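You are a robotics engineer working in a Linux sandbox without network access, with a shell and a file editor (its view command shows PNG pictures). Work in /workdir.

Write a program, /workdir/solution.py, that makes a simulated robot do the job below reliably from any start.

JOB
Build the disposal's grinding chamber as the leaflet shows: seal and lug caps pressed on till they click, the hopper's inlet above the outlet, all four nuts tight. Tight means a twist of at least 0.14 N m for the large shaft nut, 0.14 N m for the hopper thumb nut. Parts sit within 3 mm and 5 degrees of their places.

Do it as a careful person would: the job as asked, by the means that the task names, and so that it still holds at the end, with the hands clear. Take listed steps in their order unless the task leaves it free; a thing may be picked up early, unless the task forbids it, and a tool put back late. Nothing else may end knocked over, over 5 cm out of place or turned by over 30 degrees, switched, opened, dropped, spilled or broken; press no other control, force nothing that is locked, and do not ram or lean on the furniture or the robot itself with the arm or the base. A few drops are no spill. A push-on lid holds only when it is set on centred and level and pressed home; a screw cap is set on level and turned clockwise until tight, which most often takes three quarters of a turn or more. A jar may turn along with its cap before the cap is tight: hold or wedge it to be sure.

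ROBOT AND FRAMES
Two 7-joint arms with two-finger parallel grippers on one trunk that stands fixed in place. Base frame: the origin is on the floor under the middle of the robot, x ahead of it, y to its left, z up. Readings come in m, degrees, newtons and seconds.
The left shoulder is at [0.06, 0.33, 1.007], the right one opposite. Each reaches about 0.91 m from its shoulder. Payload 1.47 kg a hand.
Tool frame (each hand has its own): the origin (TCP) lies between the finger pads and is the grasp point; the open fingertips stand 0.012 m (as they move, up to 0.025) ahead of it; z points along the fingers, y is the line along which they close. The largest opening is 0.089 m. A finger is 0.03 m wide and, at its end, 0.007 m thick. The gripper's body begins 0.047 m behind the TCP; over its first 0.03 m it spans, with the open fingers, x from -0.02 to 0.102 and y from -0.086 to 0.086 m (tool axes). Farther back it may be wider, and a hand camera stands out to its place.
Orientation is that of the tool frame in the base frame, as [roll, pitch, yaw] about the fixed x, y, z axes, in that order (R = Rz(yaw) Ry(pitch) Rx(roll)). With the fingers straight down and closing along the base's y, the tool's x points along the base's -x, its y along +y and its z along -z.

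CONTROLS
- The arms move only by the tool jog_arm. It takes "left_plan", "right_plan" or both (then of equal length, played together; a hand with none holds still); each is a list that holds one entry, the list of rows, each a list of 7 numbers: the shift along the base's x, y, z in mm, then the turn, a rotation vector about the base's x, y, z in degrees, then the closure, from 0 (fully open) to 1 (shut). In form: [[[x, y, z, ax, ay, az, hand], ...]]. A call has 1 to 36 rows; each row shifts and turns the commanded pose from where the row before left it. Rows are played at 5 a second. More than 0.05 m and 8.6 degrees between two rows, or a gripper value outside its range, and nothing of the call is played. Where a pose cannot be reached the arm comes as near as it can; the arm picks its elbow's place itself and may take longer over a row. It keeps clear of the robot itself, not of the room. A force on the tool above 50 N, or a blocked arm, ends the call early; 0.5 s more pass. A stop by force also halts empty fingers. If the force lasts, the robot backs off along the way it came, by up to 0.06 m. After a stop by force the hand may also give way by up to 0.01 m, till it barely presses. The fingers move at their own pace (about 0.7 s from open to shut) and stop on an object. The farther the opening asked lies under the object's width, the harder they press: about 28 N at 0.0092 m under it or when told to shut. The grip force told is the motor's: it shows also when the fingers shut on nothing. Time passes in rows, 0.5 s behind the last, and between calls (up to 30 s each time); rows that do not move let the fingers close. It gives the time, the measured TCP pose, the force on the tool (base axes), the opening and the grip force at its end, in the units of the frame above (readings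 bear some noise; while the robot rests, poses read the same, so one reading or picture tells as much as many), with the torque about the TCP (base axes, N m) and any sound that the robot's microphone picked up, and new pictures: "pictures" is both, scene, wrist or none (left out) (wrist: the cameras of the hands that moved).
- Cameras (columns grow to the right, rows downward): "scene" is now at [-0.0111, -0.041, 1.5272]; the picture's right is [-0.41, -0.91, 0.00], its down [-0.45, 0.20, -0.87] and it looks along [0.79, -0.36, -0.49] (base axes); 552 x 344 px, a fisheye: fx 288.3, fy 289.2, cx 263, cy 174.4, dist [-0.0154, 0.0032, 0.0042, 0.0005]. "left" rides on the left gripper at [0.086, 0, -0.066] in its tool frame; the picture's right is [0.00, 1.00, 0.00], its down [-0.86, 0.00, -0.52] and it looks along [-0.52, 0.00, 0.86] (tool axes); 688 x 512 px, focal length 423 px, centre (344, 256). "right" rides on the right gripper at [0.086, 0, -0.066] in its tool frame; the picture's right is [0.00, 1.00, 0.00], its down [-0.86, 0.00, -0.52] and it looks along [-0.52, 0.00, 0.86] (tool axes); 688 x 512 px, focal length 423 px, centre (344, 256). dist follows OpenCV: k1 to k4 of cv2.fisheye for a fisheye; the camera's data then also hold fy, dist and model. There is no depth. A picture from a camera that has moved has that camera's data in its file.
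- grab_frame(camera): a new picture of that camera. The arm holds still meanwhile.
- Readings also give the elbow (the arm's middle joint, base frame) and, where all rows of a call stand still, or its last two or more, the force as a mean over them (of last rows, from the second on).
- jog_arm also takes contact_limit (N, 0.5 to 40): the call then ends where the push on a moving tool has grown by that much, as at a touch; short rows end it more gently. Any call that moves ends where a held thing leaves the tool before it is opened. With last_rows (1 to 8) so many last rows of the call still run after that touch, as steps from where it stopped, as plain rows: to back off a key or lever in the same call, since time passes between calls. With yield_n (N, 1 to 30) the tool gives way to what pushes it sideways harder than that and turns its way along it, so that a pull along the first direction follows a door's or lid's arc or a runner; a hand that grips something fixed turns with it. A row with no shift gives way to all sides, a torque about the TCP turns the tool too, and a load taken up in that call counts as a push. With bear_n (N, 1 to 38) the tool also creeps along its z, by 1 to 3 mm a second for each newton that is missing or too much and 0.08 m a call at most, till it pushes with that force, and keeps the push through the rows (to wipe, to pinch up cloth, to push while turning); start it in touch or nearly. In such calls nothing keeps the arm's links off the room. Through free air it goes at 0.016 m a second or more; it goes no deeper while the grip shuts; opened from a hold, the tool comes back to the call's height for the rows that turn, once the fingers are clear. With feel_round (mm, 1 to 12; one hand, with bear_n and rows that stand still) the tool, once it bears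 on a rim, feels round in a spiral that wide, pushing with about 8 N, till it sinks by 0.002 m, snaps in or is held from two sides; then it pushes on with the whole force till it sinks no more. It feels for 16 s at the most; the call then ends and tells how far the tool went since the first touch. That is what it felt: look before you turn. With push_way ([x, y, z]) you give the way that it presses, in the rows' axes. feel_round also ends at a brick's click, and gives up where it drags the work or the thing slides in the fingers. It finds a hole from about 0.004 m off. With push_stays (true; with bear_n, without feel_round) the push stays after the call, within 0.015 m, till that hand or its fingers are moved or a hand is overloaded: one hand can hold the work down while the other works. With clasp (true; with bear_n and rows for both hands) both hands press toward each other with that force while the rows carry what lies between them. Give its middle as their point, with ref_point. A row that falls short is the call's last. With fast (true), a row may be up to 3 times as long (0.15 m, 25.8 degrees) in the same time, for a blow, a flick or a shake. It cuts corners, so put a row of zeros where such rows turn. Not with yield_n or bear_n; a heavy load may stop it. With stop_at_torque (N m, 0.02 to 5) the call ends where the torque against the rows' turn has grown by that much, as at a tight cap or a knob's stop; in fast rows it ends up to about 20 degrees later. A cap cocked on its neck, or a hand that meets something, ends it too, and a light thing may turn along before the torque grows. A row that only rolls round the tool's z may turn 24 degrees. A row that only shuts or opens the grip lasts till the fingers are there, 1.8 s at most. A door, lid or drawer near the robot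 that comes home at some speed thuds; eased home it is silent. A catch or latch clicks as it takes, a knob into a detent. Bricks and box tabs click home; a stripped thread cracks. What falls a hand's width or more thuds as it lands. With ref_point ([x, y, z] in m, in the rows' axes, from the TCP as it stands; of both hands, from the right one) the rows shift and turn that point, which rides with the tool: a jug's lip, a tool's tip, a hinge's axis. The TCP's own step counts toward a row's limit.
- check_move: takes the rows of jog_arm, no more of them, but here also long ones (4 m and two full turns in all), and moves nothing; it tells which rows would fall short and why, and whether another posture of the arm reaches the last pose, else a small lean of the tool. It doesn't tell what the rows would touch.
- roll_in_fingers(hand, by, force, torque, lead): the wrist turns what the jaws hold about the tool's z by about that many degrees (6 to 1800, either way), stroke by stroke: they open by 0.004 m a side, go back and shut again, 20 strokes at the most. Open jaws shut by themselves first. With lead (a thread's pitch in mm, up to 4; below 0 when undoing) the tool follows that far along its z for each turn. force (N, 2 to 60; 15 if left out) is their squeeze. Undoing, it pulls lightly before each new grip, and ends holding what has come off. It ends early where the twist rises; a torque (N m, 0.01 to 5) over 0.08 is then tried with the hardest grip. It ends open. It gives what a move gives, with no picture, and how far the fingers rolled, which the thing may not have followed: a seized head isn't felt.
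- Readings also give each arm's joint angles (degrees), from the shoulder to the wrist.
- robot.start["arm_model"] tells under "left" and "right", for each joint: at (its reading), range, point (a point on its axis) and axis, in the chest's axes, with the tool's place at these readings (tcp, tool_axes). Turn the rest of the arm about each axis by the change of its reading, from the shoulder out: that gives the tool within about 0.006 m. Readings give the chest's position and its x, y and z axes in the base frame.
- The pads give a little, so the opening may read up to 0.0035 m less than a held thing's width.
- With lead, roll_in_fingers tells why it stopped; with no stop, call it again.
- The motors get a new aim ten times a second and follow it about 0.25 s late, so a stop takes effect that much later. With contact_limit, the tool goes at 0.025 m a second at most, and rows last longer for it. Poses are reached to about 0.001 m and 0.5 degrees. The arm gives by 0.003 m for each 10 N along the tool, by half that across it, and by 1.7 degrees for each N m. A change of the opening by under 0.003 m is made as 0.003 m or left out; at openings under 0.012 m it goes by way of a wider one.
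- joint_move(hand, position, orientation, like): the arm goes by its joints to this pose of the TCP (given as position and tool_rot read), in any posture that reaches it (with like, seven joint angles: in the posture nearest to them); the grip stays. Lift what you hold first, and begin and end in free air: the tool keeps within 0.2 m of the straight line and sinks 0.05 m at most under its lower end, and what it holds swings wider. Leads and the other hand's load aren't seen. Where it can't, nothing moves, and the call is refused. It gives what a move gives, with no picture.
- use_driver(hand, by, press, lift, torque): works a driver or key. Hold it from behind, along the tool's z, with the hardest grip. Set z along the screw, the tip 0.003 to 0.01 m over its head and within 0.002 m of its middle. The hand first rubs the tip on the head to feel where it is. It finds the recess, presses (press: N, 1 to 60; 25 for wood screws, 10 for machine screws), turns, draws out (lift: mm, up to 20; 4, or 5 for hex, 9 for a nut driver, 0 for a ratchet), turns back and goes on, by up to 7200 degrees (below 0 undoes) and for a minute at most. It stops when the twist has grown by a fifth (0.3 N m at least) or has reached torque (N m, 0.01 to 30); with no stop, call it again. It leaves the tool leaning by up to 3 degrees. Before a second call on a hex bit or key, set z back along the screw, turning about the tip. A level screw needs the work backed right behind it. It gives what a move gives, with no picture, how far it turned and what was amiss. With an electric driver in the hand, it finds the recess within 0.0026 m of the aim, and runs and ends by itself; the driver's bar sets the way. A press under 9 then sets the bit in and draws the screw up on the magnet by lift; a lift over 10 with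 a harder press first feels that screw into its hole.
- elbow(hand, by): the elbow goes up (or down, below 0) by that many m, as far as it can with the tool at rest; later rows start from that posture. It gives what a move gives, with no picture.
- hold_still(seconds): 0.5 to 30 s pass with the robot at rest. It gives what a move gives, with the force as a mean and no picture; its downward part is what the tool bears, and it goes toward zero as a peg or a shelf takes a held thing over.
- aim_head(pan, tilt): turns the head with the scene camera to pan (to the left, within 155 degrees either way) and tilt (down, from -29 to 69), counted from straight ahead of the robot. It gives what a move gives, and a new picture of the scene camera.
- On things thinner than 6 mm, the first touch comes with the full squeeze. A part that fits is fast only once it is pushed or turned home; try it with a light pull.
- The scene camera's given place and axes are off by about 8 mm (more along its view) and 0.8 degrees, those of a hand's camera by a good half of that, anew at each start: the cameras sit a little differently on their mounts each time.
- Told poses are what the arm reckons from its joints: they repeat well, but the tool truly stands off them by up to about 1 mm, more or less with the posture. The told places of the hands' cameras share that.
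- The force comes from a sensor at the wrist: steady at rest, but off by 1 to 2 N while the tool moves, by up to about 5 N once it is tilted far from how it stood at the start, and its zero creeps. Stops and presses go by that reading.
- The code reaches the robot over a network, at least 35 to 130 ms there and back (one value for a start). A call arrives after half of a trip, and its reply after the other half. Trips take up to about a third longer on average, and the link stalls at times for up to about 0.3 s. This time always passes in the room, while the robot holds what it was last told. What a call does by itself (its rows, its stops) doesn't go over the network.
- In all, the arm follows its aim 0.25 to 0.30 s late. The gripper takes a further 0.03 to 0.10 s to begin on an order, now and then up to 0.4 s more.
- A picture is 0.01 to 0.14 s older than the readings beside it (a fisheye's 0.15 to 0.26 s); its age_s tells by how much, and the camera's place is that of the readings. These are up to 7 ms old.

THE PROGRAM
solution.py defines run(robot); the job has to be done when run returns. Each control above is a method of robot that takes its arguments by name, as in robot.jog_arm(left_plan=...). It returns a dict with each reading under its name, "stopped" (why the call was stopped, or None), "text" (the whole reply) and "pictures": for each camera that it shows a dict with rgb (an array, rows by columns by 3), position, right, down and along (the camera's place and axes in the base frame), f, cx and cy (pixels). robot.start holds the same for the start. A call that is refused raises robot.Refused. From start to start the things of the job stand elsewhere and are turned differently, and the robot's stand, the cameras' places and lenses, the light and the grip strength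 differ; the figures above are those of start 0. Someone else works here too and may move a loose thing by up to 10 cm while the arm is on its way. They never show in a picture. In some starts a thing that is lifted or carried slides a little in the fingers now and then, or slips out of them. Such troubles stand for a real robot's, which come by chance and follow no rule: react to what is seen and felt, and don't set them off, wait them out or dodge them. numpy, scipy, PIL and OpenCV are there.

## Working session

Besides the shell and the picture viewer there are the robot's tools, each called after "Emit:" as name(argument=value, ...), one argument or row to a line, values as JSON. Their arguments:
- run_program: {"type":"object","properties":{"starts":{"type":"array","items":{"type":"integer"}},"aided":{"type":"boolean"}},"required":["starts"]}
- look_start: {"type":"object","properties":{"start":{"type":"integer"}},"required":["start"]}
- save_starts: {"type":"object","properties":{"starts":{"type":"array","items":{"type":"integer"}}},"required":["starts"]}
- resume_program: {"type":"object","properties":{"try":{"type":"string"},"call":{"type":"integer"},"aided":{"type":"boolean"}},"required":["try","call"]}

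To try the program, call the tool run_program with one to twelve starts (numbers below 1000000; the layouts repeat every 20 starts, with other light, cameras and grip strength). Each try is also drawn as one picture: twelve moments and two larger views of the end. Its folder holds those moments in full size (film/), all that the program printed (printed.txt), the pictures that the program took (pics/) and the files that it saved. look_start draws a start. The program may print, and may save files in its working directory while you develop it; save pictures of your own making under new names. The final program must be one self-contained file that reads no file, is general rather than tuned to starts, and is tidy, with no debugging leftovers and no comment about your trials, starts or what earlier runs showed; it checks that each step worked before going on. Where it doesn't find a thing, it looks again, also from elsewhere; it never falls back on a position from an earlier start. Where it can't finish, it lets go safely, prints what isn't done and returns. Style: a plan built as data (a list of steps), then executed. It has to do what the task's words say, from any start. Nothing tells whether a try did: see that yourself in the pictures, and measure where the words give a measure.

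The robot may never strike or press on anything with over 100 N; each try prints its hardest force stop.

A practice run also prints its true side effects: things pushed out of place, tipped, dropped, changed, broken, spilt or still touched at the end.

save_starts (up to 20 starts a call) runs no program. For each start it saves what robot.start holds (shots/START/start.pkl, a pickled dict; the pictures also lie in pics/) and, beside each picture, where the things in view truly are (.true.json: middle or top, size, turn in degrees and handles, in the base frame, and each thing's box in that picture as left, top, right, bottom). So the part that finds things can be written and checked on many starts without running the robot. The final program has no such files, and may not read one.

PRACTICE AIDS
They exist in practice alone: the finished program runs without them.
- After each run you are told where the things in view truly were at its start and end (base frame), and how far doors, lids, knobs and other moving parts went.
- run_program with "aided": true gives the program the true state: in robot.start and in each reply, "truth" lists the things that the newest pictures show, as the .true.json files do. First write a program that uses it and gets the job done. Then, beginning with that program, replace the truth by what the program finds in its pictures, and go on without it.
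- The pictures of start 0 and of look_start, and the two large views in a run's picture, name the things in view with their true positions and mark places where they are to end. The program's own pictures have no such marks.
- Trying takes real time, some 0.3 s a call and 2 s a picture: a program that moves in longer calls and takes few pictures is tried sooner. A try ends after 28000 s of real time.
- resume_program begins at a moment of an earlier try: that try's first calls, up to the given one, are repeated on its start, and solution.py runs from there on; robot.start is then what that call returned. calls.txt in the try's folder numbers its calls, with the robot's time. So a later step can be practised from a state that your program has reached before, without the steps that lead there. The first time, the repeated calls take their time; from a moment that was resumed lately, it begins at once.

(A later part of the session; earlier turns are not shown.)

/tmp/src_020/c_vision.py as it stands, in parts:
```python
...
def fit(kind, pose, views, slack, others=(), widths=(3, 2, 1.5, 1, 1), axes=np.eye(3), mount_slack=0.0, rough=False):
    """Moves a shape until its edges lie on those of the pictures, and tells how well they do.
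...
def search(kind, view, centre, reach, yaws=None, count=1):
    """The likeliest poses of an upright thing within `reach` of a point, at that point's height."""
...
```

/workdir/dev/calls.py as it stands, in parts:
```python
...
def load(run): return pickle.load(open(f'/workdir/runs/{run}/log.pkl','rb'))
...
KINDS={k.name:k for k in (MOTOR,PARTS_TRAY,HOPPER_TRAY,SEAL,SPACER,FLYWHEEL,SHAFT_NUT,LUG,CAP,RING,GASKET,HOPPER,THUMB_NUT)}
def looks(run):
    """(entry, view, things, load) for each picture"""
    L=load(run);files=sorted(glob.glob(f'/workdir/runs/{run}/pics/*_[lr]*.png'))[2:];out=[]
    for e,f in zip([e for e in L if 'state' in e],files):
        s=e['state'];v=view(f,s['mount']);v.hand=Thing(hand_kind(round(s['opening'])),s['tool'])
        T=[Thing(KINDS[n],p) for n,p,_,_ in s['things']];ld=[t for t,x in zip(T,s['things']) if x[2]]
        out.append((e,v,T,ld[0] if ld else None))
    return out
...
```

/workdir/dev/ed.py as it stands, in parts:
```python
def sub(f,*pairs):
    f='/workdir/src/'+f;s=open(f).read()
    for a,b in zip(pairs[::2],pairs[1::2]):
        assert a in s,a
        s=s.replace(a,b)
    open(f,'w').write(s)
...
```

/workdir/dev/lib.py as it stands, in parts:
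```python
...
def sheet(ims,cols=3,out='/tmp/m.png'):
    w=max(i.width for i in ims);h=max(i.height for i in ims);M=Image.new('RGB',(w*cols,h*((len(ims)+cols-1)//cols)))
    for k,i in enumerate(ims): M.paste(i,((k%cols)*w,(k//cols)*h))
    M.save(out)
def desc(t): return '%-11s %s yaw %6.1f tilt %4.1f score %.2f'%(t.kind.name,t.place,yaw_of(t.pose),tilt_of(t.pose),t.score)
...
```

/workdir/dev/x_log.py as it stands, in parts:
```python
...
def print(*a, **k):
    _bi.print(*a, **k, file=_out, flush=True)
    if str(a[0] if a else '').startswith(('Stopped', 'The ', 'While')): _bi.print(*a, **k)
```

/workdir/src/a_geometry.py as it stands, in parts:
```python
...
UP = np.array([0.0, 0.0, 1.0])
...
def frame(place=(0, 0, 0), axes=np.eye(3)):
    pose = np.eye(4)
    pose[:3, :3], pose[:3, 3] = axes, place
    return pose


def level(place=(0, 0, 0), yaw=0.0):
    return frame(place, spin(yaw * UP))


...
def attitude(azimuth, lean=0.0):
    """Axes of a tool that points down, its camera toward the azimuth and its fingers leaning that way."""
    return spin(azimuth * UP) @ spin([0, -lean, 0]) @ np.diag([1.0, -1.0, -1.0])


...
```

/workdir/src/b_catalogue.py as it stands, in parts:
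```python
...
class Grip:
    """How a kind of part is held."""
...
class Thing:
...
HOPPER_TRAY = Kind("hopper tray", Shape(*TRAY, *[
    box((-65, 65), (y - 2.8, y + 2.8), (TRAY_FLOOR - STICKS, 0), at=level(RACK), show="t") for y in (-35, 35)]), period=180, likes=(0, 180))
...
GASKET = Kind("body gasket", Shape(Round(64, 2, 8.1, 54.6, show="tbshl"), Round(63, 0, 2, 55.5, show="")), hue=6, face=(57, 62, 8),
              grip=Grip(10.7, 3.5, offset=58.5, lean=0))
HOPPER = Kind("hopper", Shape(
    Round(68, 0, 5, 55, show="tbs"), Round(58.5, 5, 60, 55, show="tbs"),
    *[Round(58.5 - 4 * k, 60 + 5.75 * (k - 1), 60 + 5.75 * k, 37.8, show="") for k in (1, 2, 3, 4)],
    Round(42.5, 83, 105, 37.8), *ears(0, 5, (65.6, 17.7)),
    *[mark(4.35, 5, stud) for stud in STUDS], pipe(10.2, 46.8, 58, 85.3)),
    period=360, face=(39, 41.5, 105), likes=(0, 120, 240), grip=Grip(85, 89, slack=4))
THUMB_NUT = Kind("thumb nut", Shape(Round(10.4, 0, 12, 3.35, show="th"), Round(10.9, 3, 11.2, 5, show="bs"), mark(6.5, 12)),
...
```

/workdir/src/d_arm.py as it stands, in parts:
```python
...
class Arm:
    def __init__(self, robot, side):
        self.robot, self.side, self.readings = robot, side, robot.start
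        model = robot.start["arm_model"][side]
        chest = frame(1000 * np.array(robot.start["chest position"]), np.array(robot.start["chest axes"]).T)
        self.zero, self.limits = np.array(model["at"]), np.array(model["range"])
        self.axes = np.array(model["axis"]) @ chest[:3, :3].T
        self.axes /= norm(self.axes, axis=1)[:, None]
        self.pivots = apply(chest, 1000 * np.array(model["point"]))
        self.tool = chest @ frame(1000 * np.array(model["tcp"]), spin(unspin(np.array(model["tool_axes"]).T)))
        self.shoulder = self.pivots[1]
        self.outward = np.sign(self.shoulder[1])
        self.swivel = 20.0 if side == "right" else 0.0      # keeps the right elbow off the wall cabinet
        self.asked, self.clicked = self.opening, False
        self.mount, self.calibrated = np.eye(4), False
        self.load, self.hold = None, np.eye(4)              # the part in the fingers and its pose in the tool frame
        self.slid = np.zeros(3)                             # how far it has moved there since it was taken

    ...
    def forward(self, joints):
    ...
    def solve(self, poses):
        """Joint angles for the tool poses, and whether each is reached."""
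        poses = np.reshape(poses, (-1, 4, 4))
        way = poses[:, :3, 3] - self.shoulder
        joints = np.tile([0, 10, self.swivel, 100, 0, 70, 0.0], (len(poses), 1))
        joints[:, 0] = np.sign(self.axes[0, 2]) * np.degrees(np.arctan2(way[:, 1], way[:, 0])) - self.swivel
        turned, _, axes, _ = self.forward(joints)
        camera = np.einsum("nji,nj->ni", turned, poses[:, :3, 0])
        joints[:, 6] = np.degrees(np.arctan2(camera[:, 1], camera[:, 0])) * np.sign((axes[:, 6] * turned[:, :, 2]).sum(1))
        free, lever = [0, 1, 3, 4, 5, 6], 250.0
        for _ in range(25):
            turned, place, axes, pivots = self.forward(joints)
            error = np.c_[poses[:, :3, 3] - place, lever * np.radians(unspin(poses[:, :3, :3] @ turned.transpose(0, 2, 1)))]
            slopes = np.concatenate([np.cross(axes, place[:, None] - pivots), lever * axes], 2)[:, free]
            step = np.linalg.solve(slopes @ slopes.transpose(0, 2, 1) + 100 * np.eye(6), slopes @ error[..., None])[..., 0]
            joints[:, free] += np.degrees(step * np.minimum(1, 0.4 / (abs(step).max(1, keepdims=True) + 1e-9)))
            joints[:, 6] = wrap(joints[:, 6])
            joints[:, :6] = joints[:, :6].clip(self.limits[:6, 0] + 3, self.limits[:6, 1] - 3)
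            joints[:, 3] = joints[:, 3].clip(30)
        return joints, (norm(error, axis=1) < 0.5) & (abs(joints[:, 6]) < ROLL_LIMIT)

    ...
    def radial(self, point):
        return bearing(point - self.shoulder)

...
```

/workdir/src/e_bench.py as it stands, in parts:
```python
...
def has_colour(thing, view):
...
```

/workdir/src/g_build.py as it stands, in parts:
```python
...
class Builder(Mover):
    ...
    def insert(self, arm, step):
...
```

View /workdir/runs/023_start10/film.png

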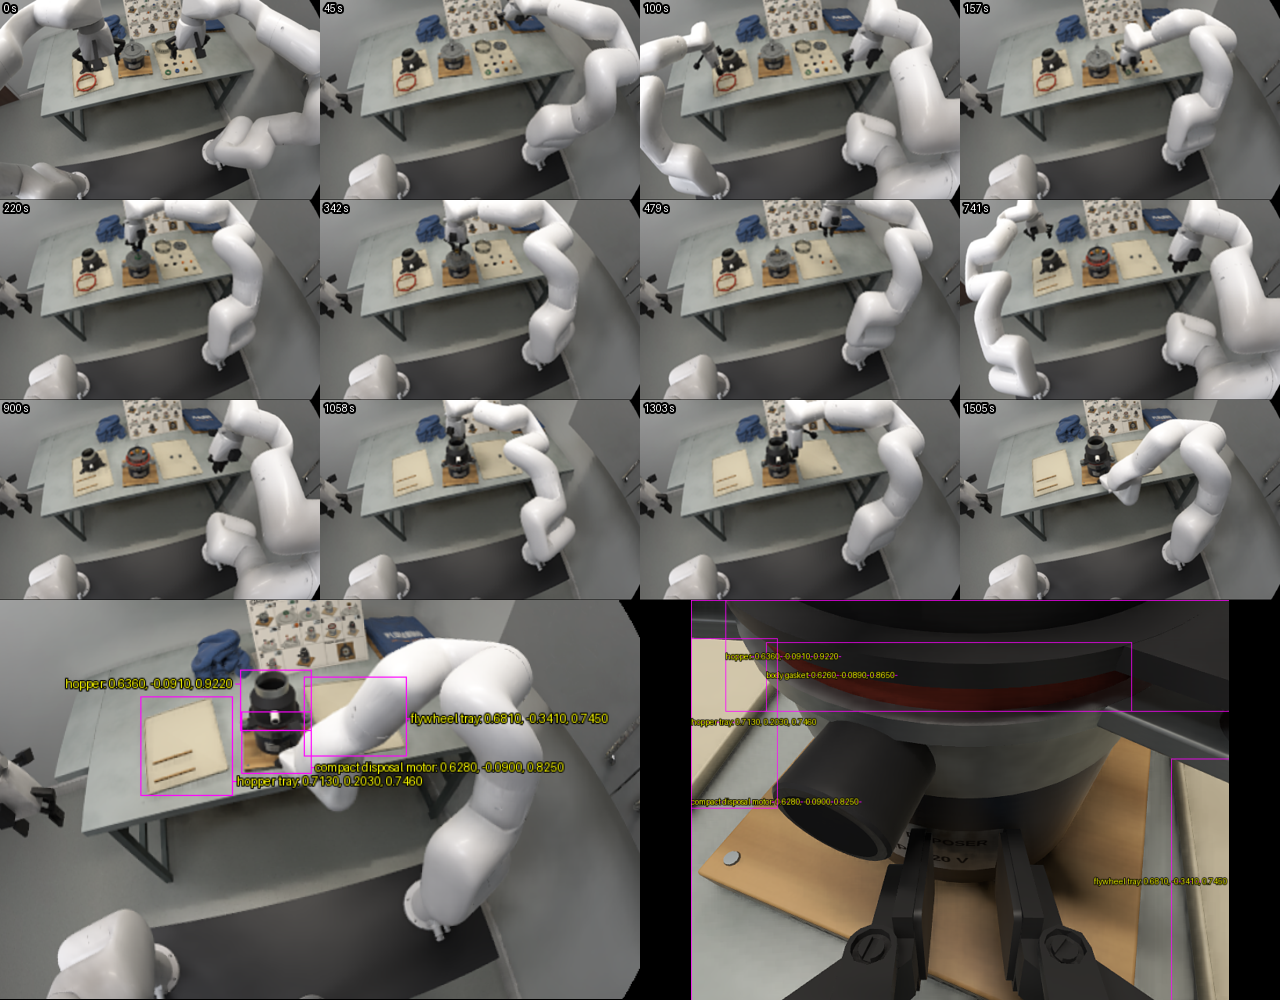

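```bash
cd /workdir/dev; cat blk.py; python3 blk.py 023_start2 023_start11 023_start14 023_start0 023_start4 023_start7 023_start8 2>&1 | cut -c1-260; cat ed.py
```

```text
from calls import *
for r in sys.argv[1:]:
    L=[e for e in load(r) if 'reply' in e and 'right_position' in e['reply']];print(r)
    n=0
    for p,e in zip(L,L[1:]):
        o=e['reply'];s=o['stopped'] or ''
        if 'blocked' in s or 'limit at' in s:
            h='left' if 'left hand' in s else 'right';q=p['reply']
            print(' ',e['n'],e['name'],s[:70].split(':')[-1],'from',(1000*np.array(q[h+'_position'])).round(),np.round(q[h+'_joint angles']),'el',(1000*np.array(q[h+'_elbow'])).round(),'\n      to',(1000*np.array(o[h+'_position'])).round(),np.round(o[h+'_joint angles']),'el',(1000*np.array(o[h+'_elbow'])).round(),np.round(e['args'].get('position',[0]),3),np.round(e['args'].get('like',[0])))
            n+=1
            if n>1: break
    print('  ',[l for l in L[-1]['reply']['text'].splitlines() if 'hardest' in l])
023_start2
  114 jog_arm  the force on the tool passed its limit from [590. -34. 895.] [ 15.  31.  18.  88. -11.  62.   5.] el [ 243. -265. 1233.] 
      to [590. -34. 895.] [ 15.  31.  18.  88. -11.  62.   5.] el [ 244. -263. 1232.] [0] [0]
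  345 jog_arm  the arm was blocked (forearm on somethi from [ 628. -389.  771.] [-18.  35.  14. 104. -12.  42.   2.] el [ 264. -384. 1217.] 
      to [ 626. -387.  777.] [-18.  34.  14. 104. -12.  44.   2.] el [ 260. -383. 1221.] [0] [0]
   ['hardest press of base, trunk or arm so far: 52 N', 'stops so far: 6, the hardest at 53 N']
023_start11
  152 jog_arm  the arm was blocked (forearm on somethi from [ 761. -420.  982.] [-13.  56.  18.  33. -15.  88.  -5.] el [ 327. -375. 1130.] 
      to [ 774. -402.  904.] [-14.  55.  18.  48. -15.  74.  -2.] el [ 325. -378. 1134.] [0] [0]
  162 joint_move  the arm was blocked; the commanded pose is now t from [ 737. -417. 1058.] [-22.  23.  19.  82. -10.  52.   5.] el [ 215. -375. 1257.] 
      to [ 759. -417. 1042.] [-19.  34.  18.  65. -11.  64.   2.] el [ 260. -381. 1222.] [ 0.76 -0.42  0.98] [-13.  57.  20.  32. -16.  88.  -4.]
   ['hardest press of base, trunk or arm so far: 41 N']
023_start14
  173 joint_move  the arm was blocked (forearm on something outsid from [ 714. -355. 1098.] [-18.  17.  19.  84.  -7.  55.   4.] el [ 190. -354. 1274.] 
      to [ 727. -380. 1098.] [-22.  28.  20.  67.   5.  70. -39.] el [ 233. -381. 1244.] [ 0.73 -0.39  1.1 ] [-24.  33.  20.  59.  10.  76. -58.]
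   []
023_start0
   []
023_start4
   []
023_start7
   []
023_start8
   []
def sub(f,*pairs):
    f='/workdir/src/'+f;s=open(f).read()
    for a,b in zip(pairs[::2],pairs[1::2]):
        assert a in s,a
        s=s.replace(a,b)
    open(f,'w').write(s)
def cut(f,a,b,new):
    f='/workdir/src/'+f;s=open(f).read();i=s.index(a);j=s.index(b,i+1) if b else len(s);open(f,'w').write(s[:i]+new+s[j:])
```

```bash
cd /workdir/dev; cat > /tmp/e1.py <<'EOF'
import sys; sys.path.insert(0,'/workdir/dev')
from ed import *
sub('d_arm.py',
'''        self.swivel = 20.0 if side == "right" else 0.0      # keeps the right elbow off the wall cabinet
''','''        self.tuck = -35.0 if side == "right" else 0.0       # keeps the right elbow off the wall cabinet
''',
'''        joints = np.tile([0, 10, self.swivel, 100, 0, 70, 0.0], (len(poses), 1))
        joints[:, 0] = np.sign(self.axes[0, 2]) * np.degrees(np.arctan2(way[:, 1], way[:, 0])) - self.swivel
''','''        joints = np.tile([0, 10, 0, 100, 0, 70, 0.0], (len(poses), 1))
        joints[:, 0] = np.sign(self.axes[0, 2]) * np.degrees(np.arctan2(way[:, 1], way[:, 0]))
''',
'''        for _ in range(25):
            turned, place''','''        for count in range(25):
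            if count == 8:
                joints[:, 2] = self.tuck * np.tanh(joints[:, 1] / 12)
                joints[:, 0] -= joints[:, 2] / 2
            turned, place''')
EOF
python3 /tmp/e1.py; cat > /tmp/t.py <<'EOF'
import sys; sys.path.insert(0,'/workdir/dev')
from lib import *
class R: start=pickle.load(open('/workdir/shots/0/start.pkl','rb'))
a=Arm(R,'right')
for x in (300,400,500,600,700,760):
  for y in (-520,-450,-380,-200,0):
    out=[]
    for z in (770,980,1100):
      for az in (0,):
        T=frame((x,y,z),attitude(a.radial(np.array([x,y,z]))+az));q,ok=a.solve(T);piv=a.forward(q)[3][0]
        out.append('%s %s ey%5.0f'%('ok' if ok[0] else '--',' '.join('%4.0f'%v for v in q[0]),piv[3,1]))
    print(x,y,' | '.join(out))
EOF
python3 /tmp/t.py
```

```text
300 -520 ok  -51   -5   14  162    3   23   -2 ey -342 | ok  -81  -42   35  144   23   74  -22 ey -165 | ok  -94  -44   35  123   24   95  -27 ey -158
300 -450 ok  -49  -13   26  169   15   23  -10 ey -300 | ok  -73  -53   35  149   28   80  -28 ey -122 | ok  -95  -59   35  127   30  104  -40 ey -106
300 -380 ok  -35  -19   31  173   23   24  -15 ey -279 | ok  -61  -61   35  151   30   85  -33 ey -110 | -- -100  -74   35  127   38  118  -57 ey  -70
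300 -200 ok    7  -12   25  169   13   23   -9 ey -309 | ok  -17  -52   35  148   27   79  -28 ey -241 | ok  -38  -57   35  126   29  103  -38 ey -171
300 0 ok   80   12  -25  142   11   28   -8 ey -229 | ok   25  -14   27  128    7   65   -6 ey -319 | ok   21  -15   28  109    7   85   -7 ey -319
400 -520 ok   -8    9  -20  146    7   26   -5 ey -361 | ok  -63  -19   30  131   10   66   -9 ey -273 | ok  -68  -20   31  112   10   86  -10 ey -264
400 -450 ok   -9    4  -11  152    2   25   -1 ey -350 | ok  -57  -26   33  136   15   67  -13 ey -238 | ok  -64  -28   33  117   15   88  -15 ey -227
400 -380 ok   -5    1   -3  155    0   24   -0 ey -338 | ok  -48  -31   34  138   18   69  -16 ey -226 | ok  -56  -33   34  119   18   89  -19 ey -210
400 -200 ok   33    4  -12  151    2   25   -2 ey -299 | ok  -17  -25   33  135   15   67  -13 ey -278 | ok  -23  -27   33  116   15   87  -15 ey -266
400 0 ok   77   24  -33  127   22   35  -16 ey -182 | ok   45    0   -1  114    0   65   -0 ey -292 | ok   43   -1    2   96    0   85   -0 ey -295
500 -520 ok   10   25  -33  126   23   35  -16 ey -331 | ok  -19    1   -4  113    0   65   -0 ey -353 | ok  -22    1   -2   94    0   85   -0 ey -352
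500 -450 ok   17   21  -31  131   20   33  -14 ey -314 | ok  -24   -3    9  118    0   65   -0 ey -338 | ok  -27   -4   11  100    1   84   -1 ey -334
500 -380 ok   25   18  -30  134   18   31  -13 ey -298 | ok  -22   -6   15  121    2   65   -1 ey -325 | ok  -26   -7   18  102    2   84   -2 ey -322
500 -200 ok   49   21  -32  130   20   33  -15 ey -237 | ok    9   -2    7  118    0   65   -0 ey -317 | ok    6   -4   10   99    1   84   -1 ey -317
500 0 ok   68   37  -35  108   29   44  -19 ey -145 | ok   63   17  -30   96    9   70   -6 ey -228 | ok   60   18  -30   75    9   90   -6 ey -228
600 -520 ok   11   41  -35  102   31   47  -19 ey -317 | ok    7   22  -32   89   12   72   -8 ey -339 | ok    3   24  -33   67   13   92   -7 ey -349
600 -450 ok   19   37  -35  107   29   45  -19 ey -290 | ok   13   18  -30   95    9   70   -6 ey -325 | ok   11   19  -31   74    9   90   -6 ey -330
600 -380 ok   27   36  -35  110   29   43  -19 ey -265 | ok   20   15  -28   98    8   69   -5 ey -313 | ok   18   16  -29   77    7   89   -5 ey -316
600 -200 ok   45   38  -35  107   30   45  -19 ey -201 | ok   40   18  -30   94   10   70   -7 ey -265 | ok   37   19  -31   73   10   90   -6 ey -268
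600 0 ok   57   51  -35   83   33   56  -18 ey -132 | ok   53   38  -35   68   21   80  -11 ey -177 | --   39   50  -35   30   28  111   -6 ey -195
700 -520 ok    5   58  -35   70   34   61  -16 ey -336 | ok   -1   49  -35   49   26   88  -10 ey -363 | --  -36   79  -35   30   66  142   34 ey -527
700 -450 ok   13   55  -35   77   33   59  -17 ey -300 | ok    8   43  -35   59   23   84  -10 ey -326 | --   -9   58  -35   30   34  119   -1 ey -403
700 -380 ok   20   53  -35   80   33   57  -18 ey -269 | ok   16   40  -35   64   22   82  -11 ey -297 | --   -0   55  -35   30   31  115   -4 ey -362
700 -200 ok   35   55  -35   76   33   59  -17 ey -203 | ok   30   44  -35   58   23   84  -10 ey -238 | --   12   59  -35   30   35  120    0 ey -303
700 0 ok   38   75  -35   35   35   76   -9 ey -173 | --   29   69  -35   30   35  109    1 ey -218 | --   15   73  -35  122  164  154  140 ey -283
760 -520 --   -8   79  -35   30   35   79   -7 ey -398 | --  -17   73  -35   30   37  113    4 ey -444 | --  -27   73  -35  122  163  154  141 ey -491
760 -450 ok    4   70  -35   46   35   71  -12 ey -338 | --   -5   64  -35   30   33  104   -3 ey -385 | --  -22   74  -35  122  164  154  137 ey -467
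760 -380 ok   12   67  -35   52   35   69  -13 ey -300 | --    3   61  -35   30   31  100   -5 ey -344 | --  -33   85  -35   99  155  154  124 ey -515
760 -200 ok   24   71  -35   44   35   72  -11 ey -238 | --   15   65  -35   30   33  105   -2 ey -287 | --   -2   74  -35  122  164  154  138 ey -368
760 0 --   30   83  -35   30   35   90   -1 ey -207 | --   -1   85  -35   99  150  156  125 ey -363 | --    1   84  -35   99  161  158  141 ey -354
```

```bash
cd /workdir/dev; cat > /tmp/e1.py <<'EOF'
import sys; sys.path.insert(0,'/workdir/dev')
from ed import *
sub('d_arm.py',
'''        self.tuck = -35.0 if side == "right" else 0.0       # keeps the right elbow off the wall cabinet
''','',
'''            if count == 8:
                joints[:, 2] = self.tuck * np.tanh(joints[:, 1] / 12)
''','''            if count == 8 and self.side == "right":         # tucks the elbow in, away from the wall cabinet
                joints[:, 2] = np.clip(-2.5 * joints[:, 1], -35, 20)
''')
sub('b_catalogue.py','grip=Grip(85, 89, slack=4)','grip=Grip(83.5, 89, slack=5.5)')
EOF
python3 /tmp/e1.py; python3 /tmp/t.py | cut -c1-170 | awk 'NR%2==1'; cat lay.py | head -30; cat ../runs/023_start7/out.txt | cut -c1-300 | head -20;  cat ../runs/023_start8/out.txt | cut -c1-300 | head; tail -5 ../runs/023_start8/printed.txt
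```

```text
300 -520 ok  -50   -5   12  162    3   23   -2 ey -342 | ok  -62  -36   20  145   12   70  -12 ey -206 | ok  -68  -36   20  125   12   90  -13 ey -201
300 -380 ok  -27  -18   20  174   15   23  -10 ey -295 | ok  -38  -51   20  153   16   77  -17 ey -195 | ok  -48  -49   20  131   15   96  -21 ey -177
300 0 ok   82   12  -27  142   12   28   -8 ey -227 | ok   32  -13   20  128    5   65   -4 ey -324 | ok   31  -14   20  109    5   84   -4 ey -327
400 -450 ok  -10    4   -9  152    1   25   -1 ey -350 | ok  -42  -23   20  136    8   66   -7 ey -270 | ok  -45  -24   20  117    8   86   -8 ey -264
400 -200 ok   32    4  -11  151    2   25   -1 ey -299 | ok   -2  -22   20  136    8   66   -7 ey -310 | ok   -5  -24   20  117    8   86   -8 ey -306
500 -520 ok   12   25  -35  126   25   36  -18 ey -326 | ok  -20    1   -3  113    0   65   -0 ey -353 | ok  -22    1   -1   94    0   85   -0 ey -352
500 -380 ok   30   19  -35  134   21   32  -15 ey -288 | ok  -21   -6   14  121    1   65   -1 ey -326 | ok  -25   -7   17  102    2   84   -2 ey -322
500 0 ok   69   37  -35  108   30   44  -20 ey -145 | ok   67   18  -35   96   11   70   -7 ey -222 | ok   64   18  -35   75   10   90   -7 ey -223
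600 -450 ok   19   38  -35  107   30   45  -20 ey -289 | ok   17   18  -35   95   11   70   -8 ey -319 | ok   14   19  -35   74   11   90   -7 ey -326
600 -200 ok   45   38  -35  107   30   45  -20 ey -200 | ok   43   19  -35   94   11   70   -8 ey -259 | ok   40   20  -35   73   11   90   -7 ey -263
700 -520 ok    5   58  -35   70   34   61  -16 ey -336 | ok   -1   49  -35   49   26   88  -10 ey -363 | --  -36   79  -35   30   66  142   34 ey -527
700 -380 ok   20   53  -35   80   33   57  -18 ey -269 | ok   16   40  -35   64   22   82  -11 ey -297 | --   -0   55  -35   30   31  115   -4 ey -362
700 0 ok   38   75  -35   35   35   76   -9 ey -173 | --   29   69  -35   30   35  109    1 ey -218 | --   15   73  -35  122  164  154  140 ey -283
760 -450 ok    4   70  -35   46   35   71  -12 ey -338 | --   -5   64  -35   30   33  104   -3 ey -385 | --  -22   74  -35  122  164  154  137 ey -467
760 -200 ok   24   71  -35   44   35   72  -11 ey -238 | --   15   65  -35   30   33  105   -2 ey -287 | --   -2   74  -35  122  164  154  138 ey -368
import json,glob,pickle,numpy as np
def things(s):
    out={}
    for f in sorted(glob.glob(f'/workdir/shots/{s}/pics/*.true.json')):
        for t in json.load(open(f))['things']:
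            L=out.setdefault(t['name'],[])
            if not any(np.hypot(*(np.array(u['centre'])-t['centre'])[:2])<.005 for u in L): L.append(t)
    return out
if __name__=='__main__':
  SL,SR=np.array([.06,.33]),np.array([.06,-.33])
  for s in range(20):
    T=things(s);st=pickle.load(open(f'/workdir/shots/{s}/start.pkl','rb'))
    m=T['compact disposal motor'][0];c=np.array(m['centre'][:2]);y=m['yaw']
    studs=[c+.092*np.array([np.cos(np.radians(y+a)),np.sin(np.radians(y+a))]) for a in(90,210,330)]
    d=lambda p:'%3d/%3d'%(np.linalg.norm(p[:2]-SL)*1000,np.linalg.norm(p[:2]-SR)*1000)
    g=lambda n:(d(np.array(T[n][0]['centre'])) if n in T else '  -    ')
    hy=T['hopper'][0]['yaw'] if 'hopper' in T else np.nan
    tr=T.get('flywheel tray',[{}])[0]
    print('%2d'%s,c,'%4d'%y,d(c),'studs',*[d(p) for p in studs],'hop',g('hopper'),'dyaw %4.0f'%((y-hy+180)%360-180),'gas',g('body gasket'),'fly',g('flywheel'),'ring',g('grind ring'),'tray',tr.get('centre',[0])[:2],tr.get('yaw'),'elb',np.round(st['right_elbow'],2))
  print(set(n for s in range(20) for n in things(s)))
#0@0 CAL right [-5.26 -3.94 -5.29] [-0.08 -0.44 -0.23] [ 611.67 -135.81  860.55] 9.29 0.79
#1@25 #2@31 CAL left [-2.29  3.21  6.11] [-0.73 -0.24  0.53] [599.28 184.12 752.04] -0.0 0.96
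#3@67 #4@67 
#0@0 CAL right [ 0.4  -0.37 -4.8 ] [ 0.14 -0.12  0.17] [453.11  -5.85 860.69] -92.08 0.75
#1@25 #2@28 CAL left [3.36 3.36 7.24] [ 0.29 -0.12 -0.2 ] [358.98 311.19 753.13] -0.0 0.91
#3@64 #4@64 
    builder.mount(self)
    ~~~~~~~~~~~~~^^^^^^
  File "solution.py", line 1134, in mount
    part = min((t for t in self.loose if t.kind is step.kind), key=lambda t: apart(t.pose, self.motor.pose))
ValueError: min() iterable argument is empty
```

```bash
cd /workdir/dev; cat > /tmp/t2.py <<'EOF'
import sys; sys.path.insert(0,'/workdir/dev')
from calls import *
ims=[]
for r in ('023_start7','023_start8'):
    for e,v,T,ld in looks(r):
        if 'survey' in e['state']['where'] and 'calibrate' not in e['state']['where']:
            print(r,e['n'],v.name,e['state']['where'],v.eye)
            ims.append(Image.fromarray(v.rgb.astype(np.uint8)))
sheet(ims,2)
EOF
python3 /tmp/t2.py
```

```text
023_start7 28 /workdir/runs/023_start7/pics/034_right.png ['do', 'do', 'survey', 'overlook'] [ 557.14 -415.02 1155.04]
023_start7 31 /workdir/runs/023_start7/pics/037_right.png ['do', 'do', 'survey', 'overlook'] [ 648.01 -410.46 1157.52]
023_start7 35 /workdir/runs/023_start7/pics/042_left.png ['do', 'do', 'survey', 'overlook'] [ 678.3  146.2 1150.8]
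023_start8 28 /workdir/runs/023_start8/pics/034_right.png ['do', 'do', 'survey', 'overlook'] [ 454.84 -295.71 1154.43]
023_start8 32 /workdir/runs/023_start8/pics/039_left.png ['do', 'do', 'survey', 'overlook'] [ 460.2  284.4 1150.8]
```

View /tmp/m.png

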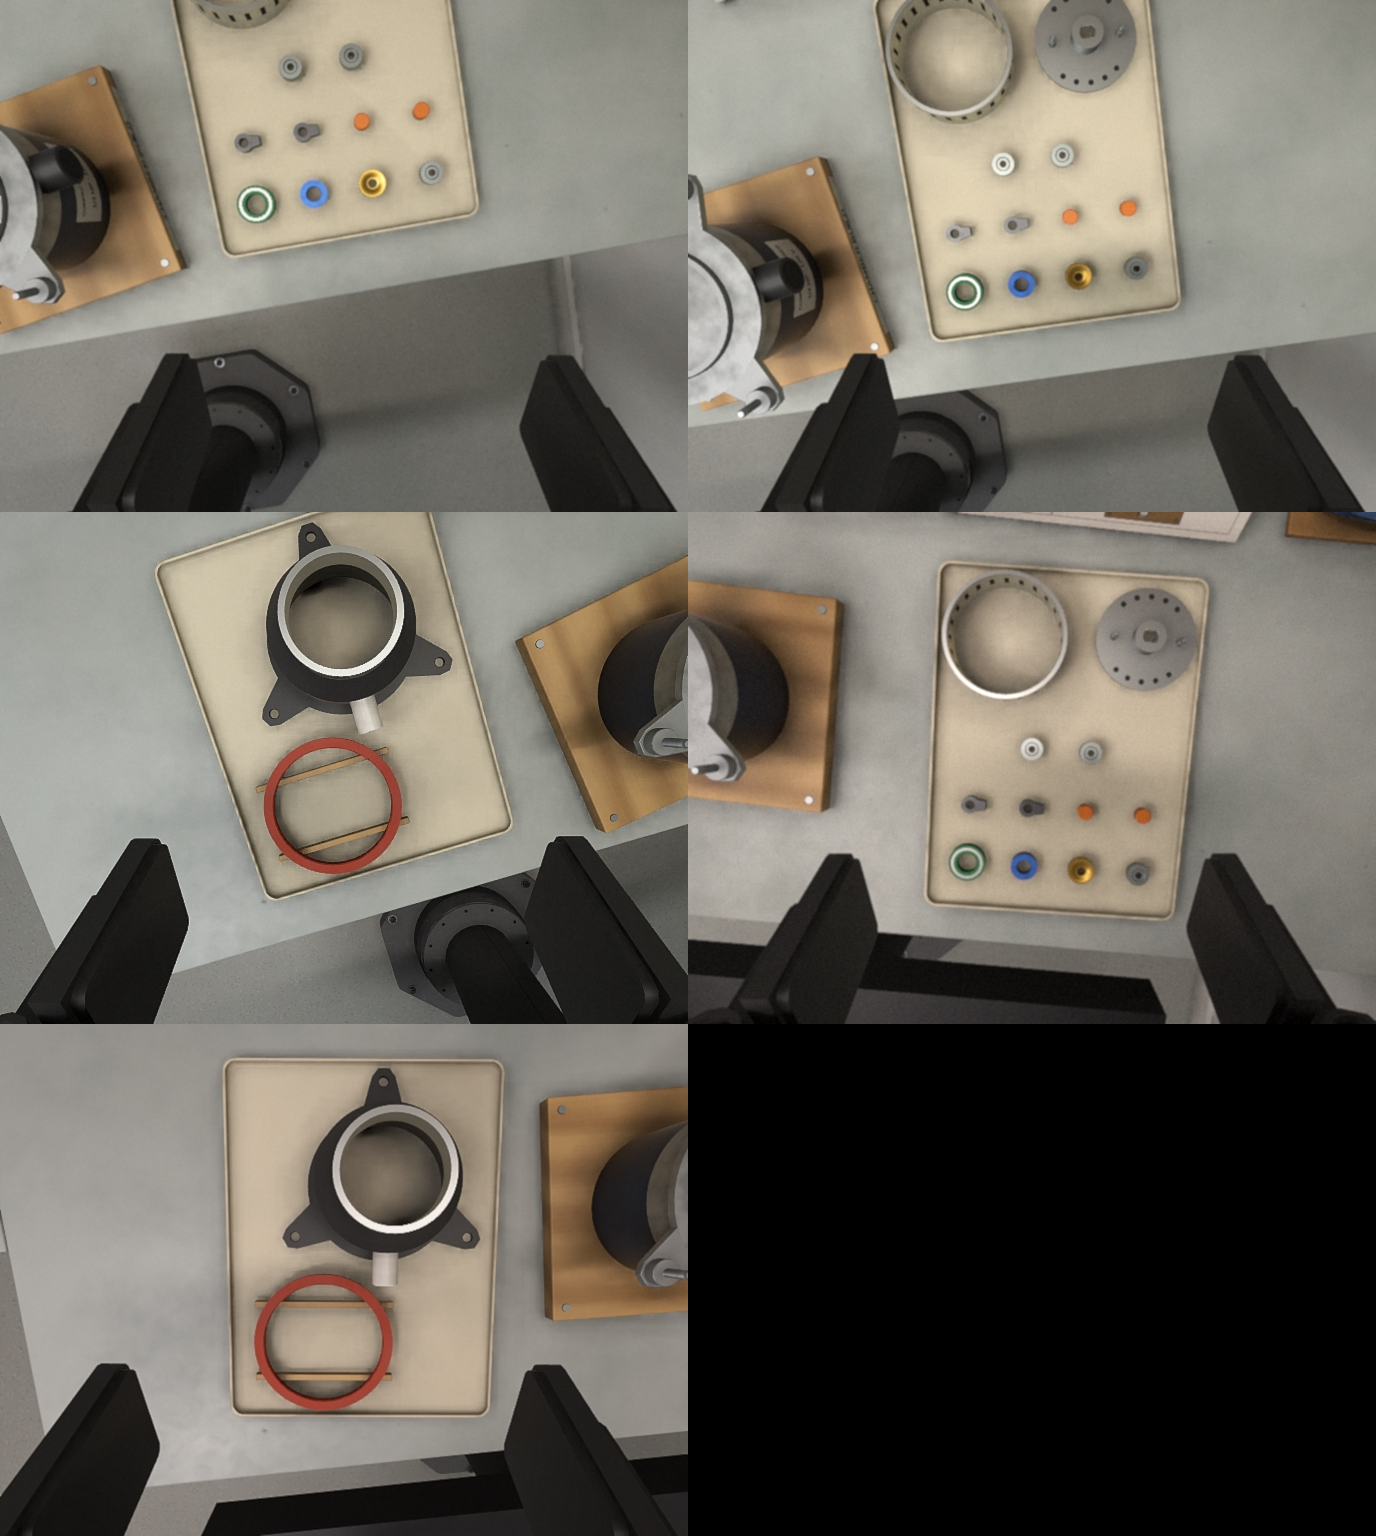

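```bash
cd /workdir/dev; cat > /tmp/t2.py <<'EOF'
import sys; sys.path.insert(0,'/workdir/dev')
from calls import *
ims=[]
for r,n in (('023_start7',35),('023_start8',32),('023_start1',32),('023_start3',35)):
    LL=looks(r);e,v,T,ld=[x for x in LL if x[0]['n']==n][0]
    st=[x for x in load(r) if x['name']=='step' and x['step']==3][0]['saved'];v.mount=st['mounts'][0][0]
    T=[Thing(KINDS[n],p) for n,p,_,_ in st['things']];tray=[t for t in T if t.kind is HOPPER_TRAY][0];print(desc(tray),[desc(t) for t in T if t.kind in (HOPPER,GASKET)])
    T=[t for t in T if t.kind is not HOPPER]
    for pose in search(HOPPER,v,tray.place+4*UP,170,None,3):
        ts=[fit(HOPPER,pose@level(yaw=turn),[v],[3,3,.3,0,0,4],T,rough=True) for turn in (0,120,240)]
        print('   ',[desc(t) for t in ts][0],[round(t.score,2) for t in ts],has_colour(ts[0],v))
EOF
python3 /tmp/t2.py
```

```text
hopper tray [690.43 148.42 739.55] yaw  -90.1 tilt  0.0 score 0.00 ['body gasket [599.28 184.12 752.04] yaw   -0.0 tilt  0.0 score 0.00', 'hopper      [743.47 131.31 744.16] yaw  -90.3 tilt  0.0 score 0.00']
    hopper      [743.44 131.33 744.32] yaw  -90.0 tilt  0.0 score 0.89 [0.89, 0.82, 0.82] True
    hopper      [610.42 177.21 743.72] yaw   51.9 tilt  0.0 score 0.32 [0.32, 0.31, 0.31] False
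    hopper      [624.21 176.1  743.56] yaw   42.4 tilt  0.0 score 0.31 [0.31, 0.3, 0.3] False
hopper tray [445.8  266.77 739.69] yaw  -96.8 tilt  0.0 score 0.00 ['body gasket [358.98 311.19 753.13] yaw   -0.0 tilt  0.0 score 0.00', 'hopper      [496.25 242.09 744.63] yaw  -96.5 tilt  0.0 score 0.00']
    hopper      [496.22 242.1  744.66] yaw  -96.5 tilt  0.0 score 0.79 [0.79, 0.73, 0.74] True
    hopper      [380.72 304.24 743.29] yaw   40.5 tilt  0.0 score 0.31 [0.31, 0.33, 0.33] False
    hopper      [367.62 307.78 743.57] yaw  -43.4 tilt  0.0 score 0.28 [0.28, 0.29, 0.28] False
hopper tray [464.23 265.85 739.68] yaw  -92.1 tilt  0.0 score 0.00 ['body gasket [374.86 305.24 751.83] yaw   -0.0 tilt  0.0 score 0.00', 'hopper      [516.64 247.12 744.28] yaw  -92.0 tilt  0.0 score 0.00']
    hopper      [516.64 247.12 744.28] yaw  -92.0 tilt  0.0 score 0.87 [0.87, 0.81, 0.81] True
    hopper      [388.48 296.58 743.7 ] yaw   50.6 tilt  0.0 score 0.37 [0.37, 0.35, 0.37] False
    hopper      [400.78 297.54 743.71] yaw   40.1 tilt  0.0 score 0.36 [0.36, 0.34, 0.36] False
hopper tray [727.77 211.18 739.47] yaw  -95.9 tilt  0.0 score 0.00 ['body gasket [641.86 256.82 753.36] yaw   -0.0 tilt  0.0 score 0.00', 'hopper      [779.7  189.16 743.99] yaw  -95.8 tilt  0.0 score 0.00']
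    hopper      [779.7  189.16 743.98] yaw  -95.8 tilt  0.0 score 0.75 [0.75, 0.68, 0.68] True
    hopper      [656.49 248.14 743.25] yaw   45.6 tilt  0.0 score 0.37 [0.37, 0.28, 0.35] True
    hopper      [668.27 246.14 743.5 ] yaw   36.3 tilt  0.0 score 0.23 [0.23, 0.22, 0.25] False
```

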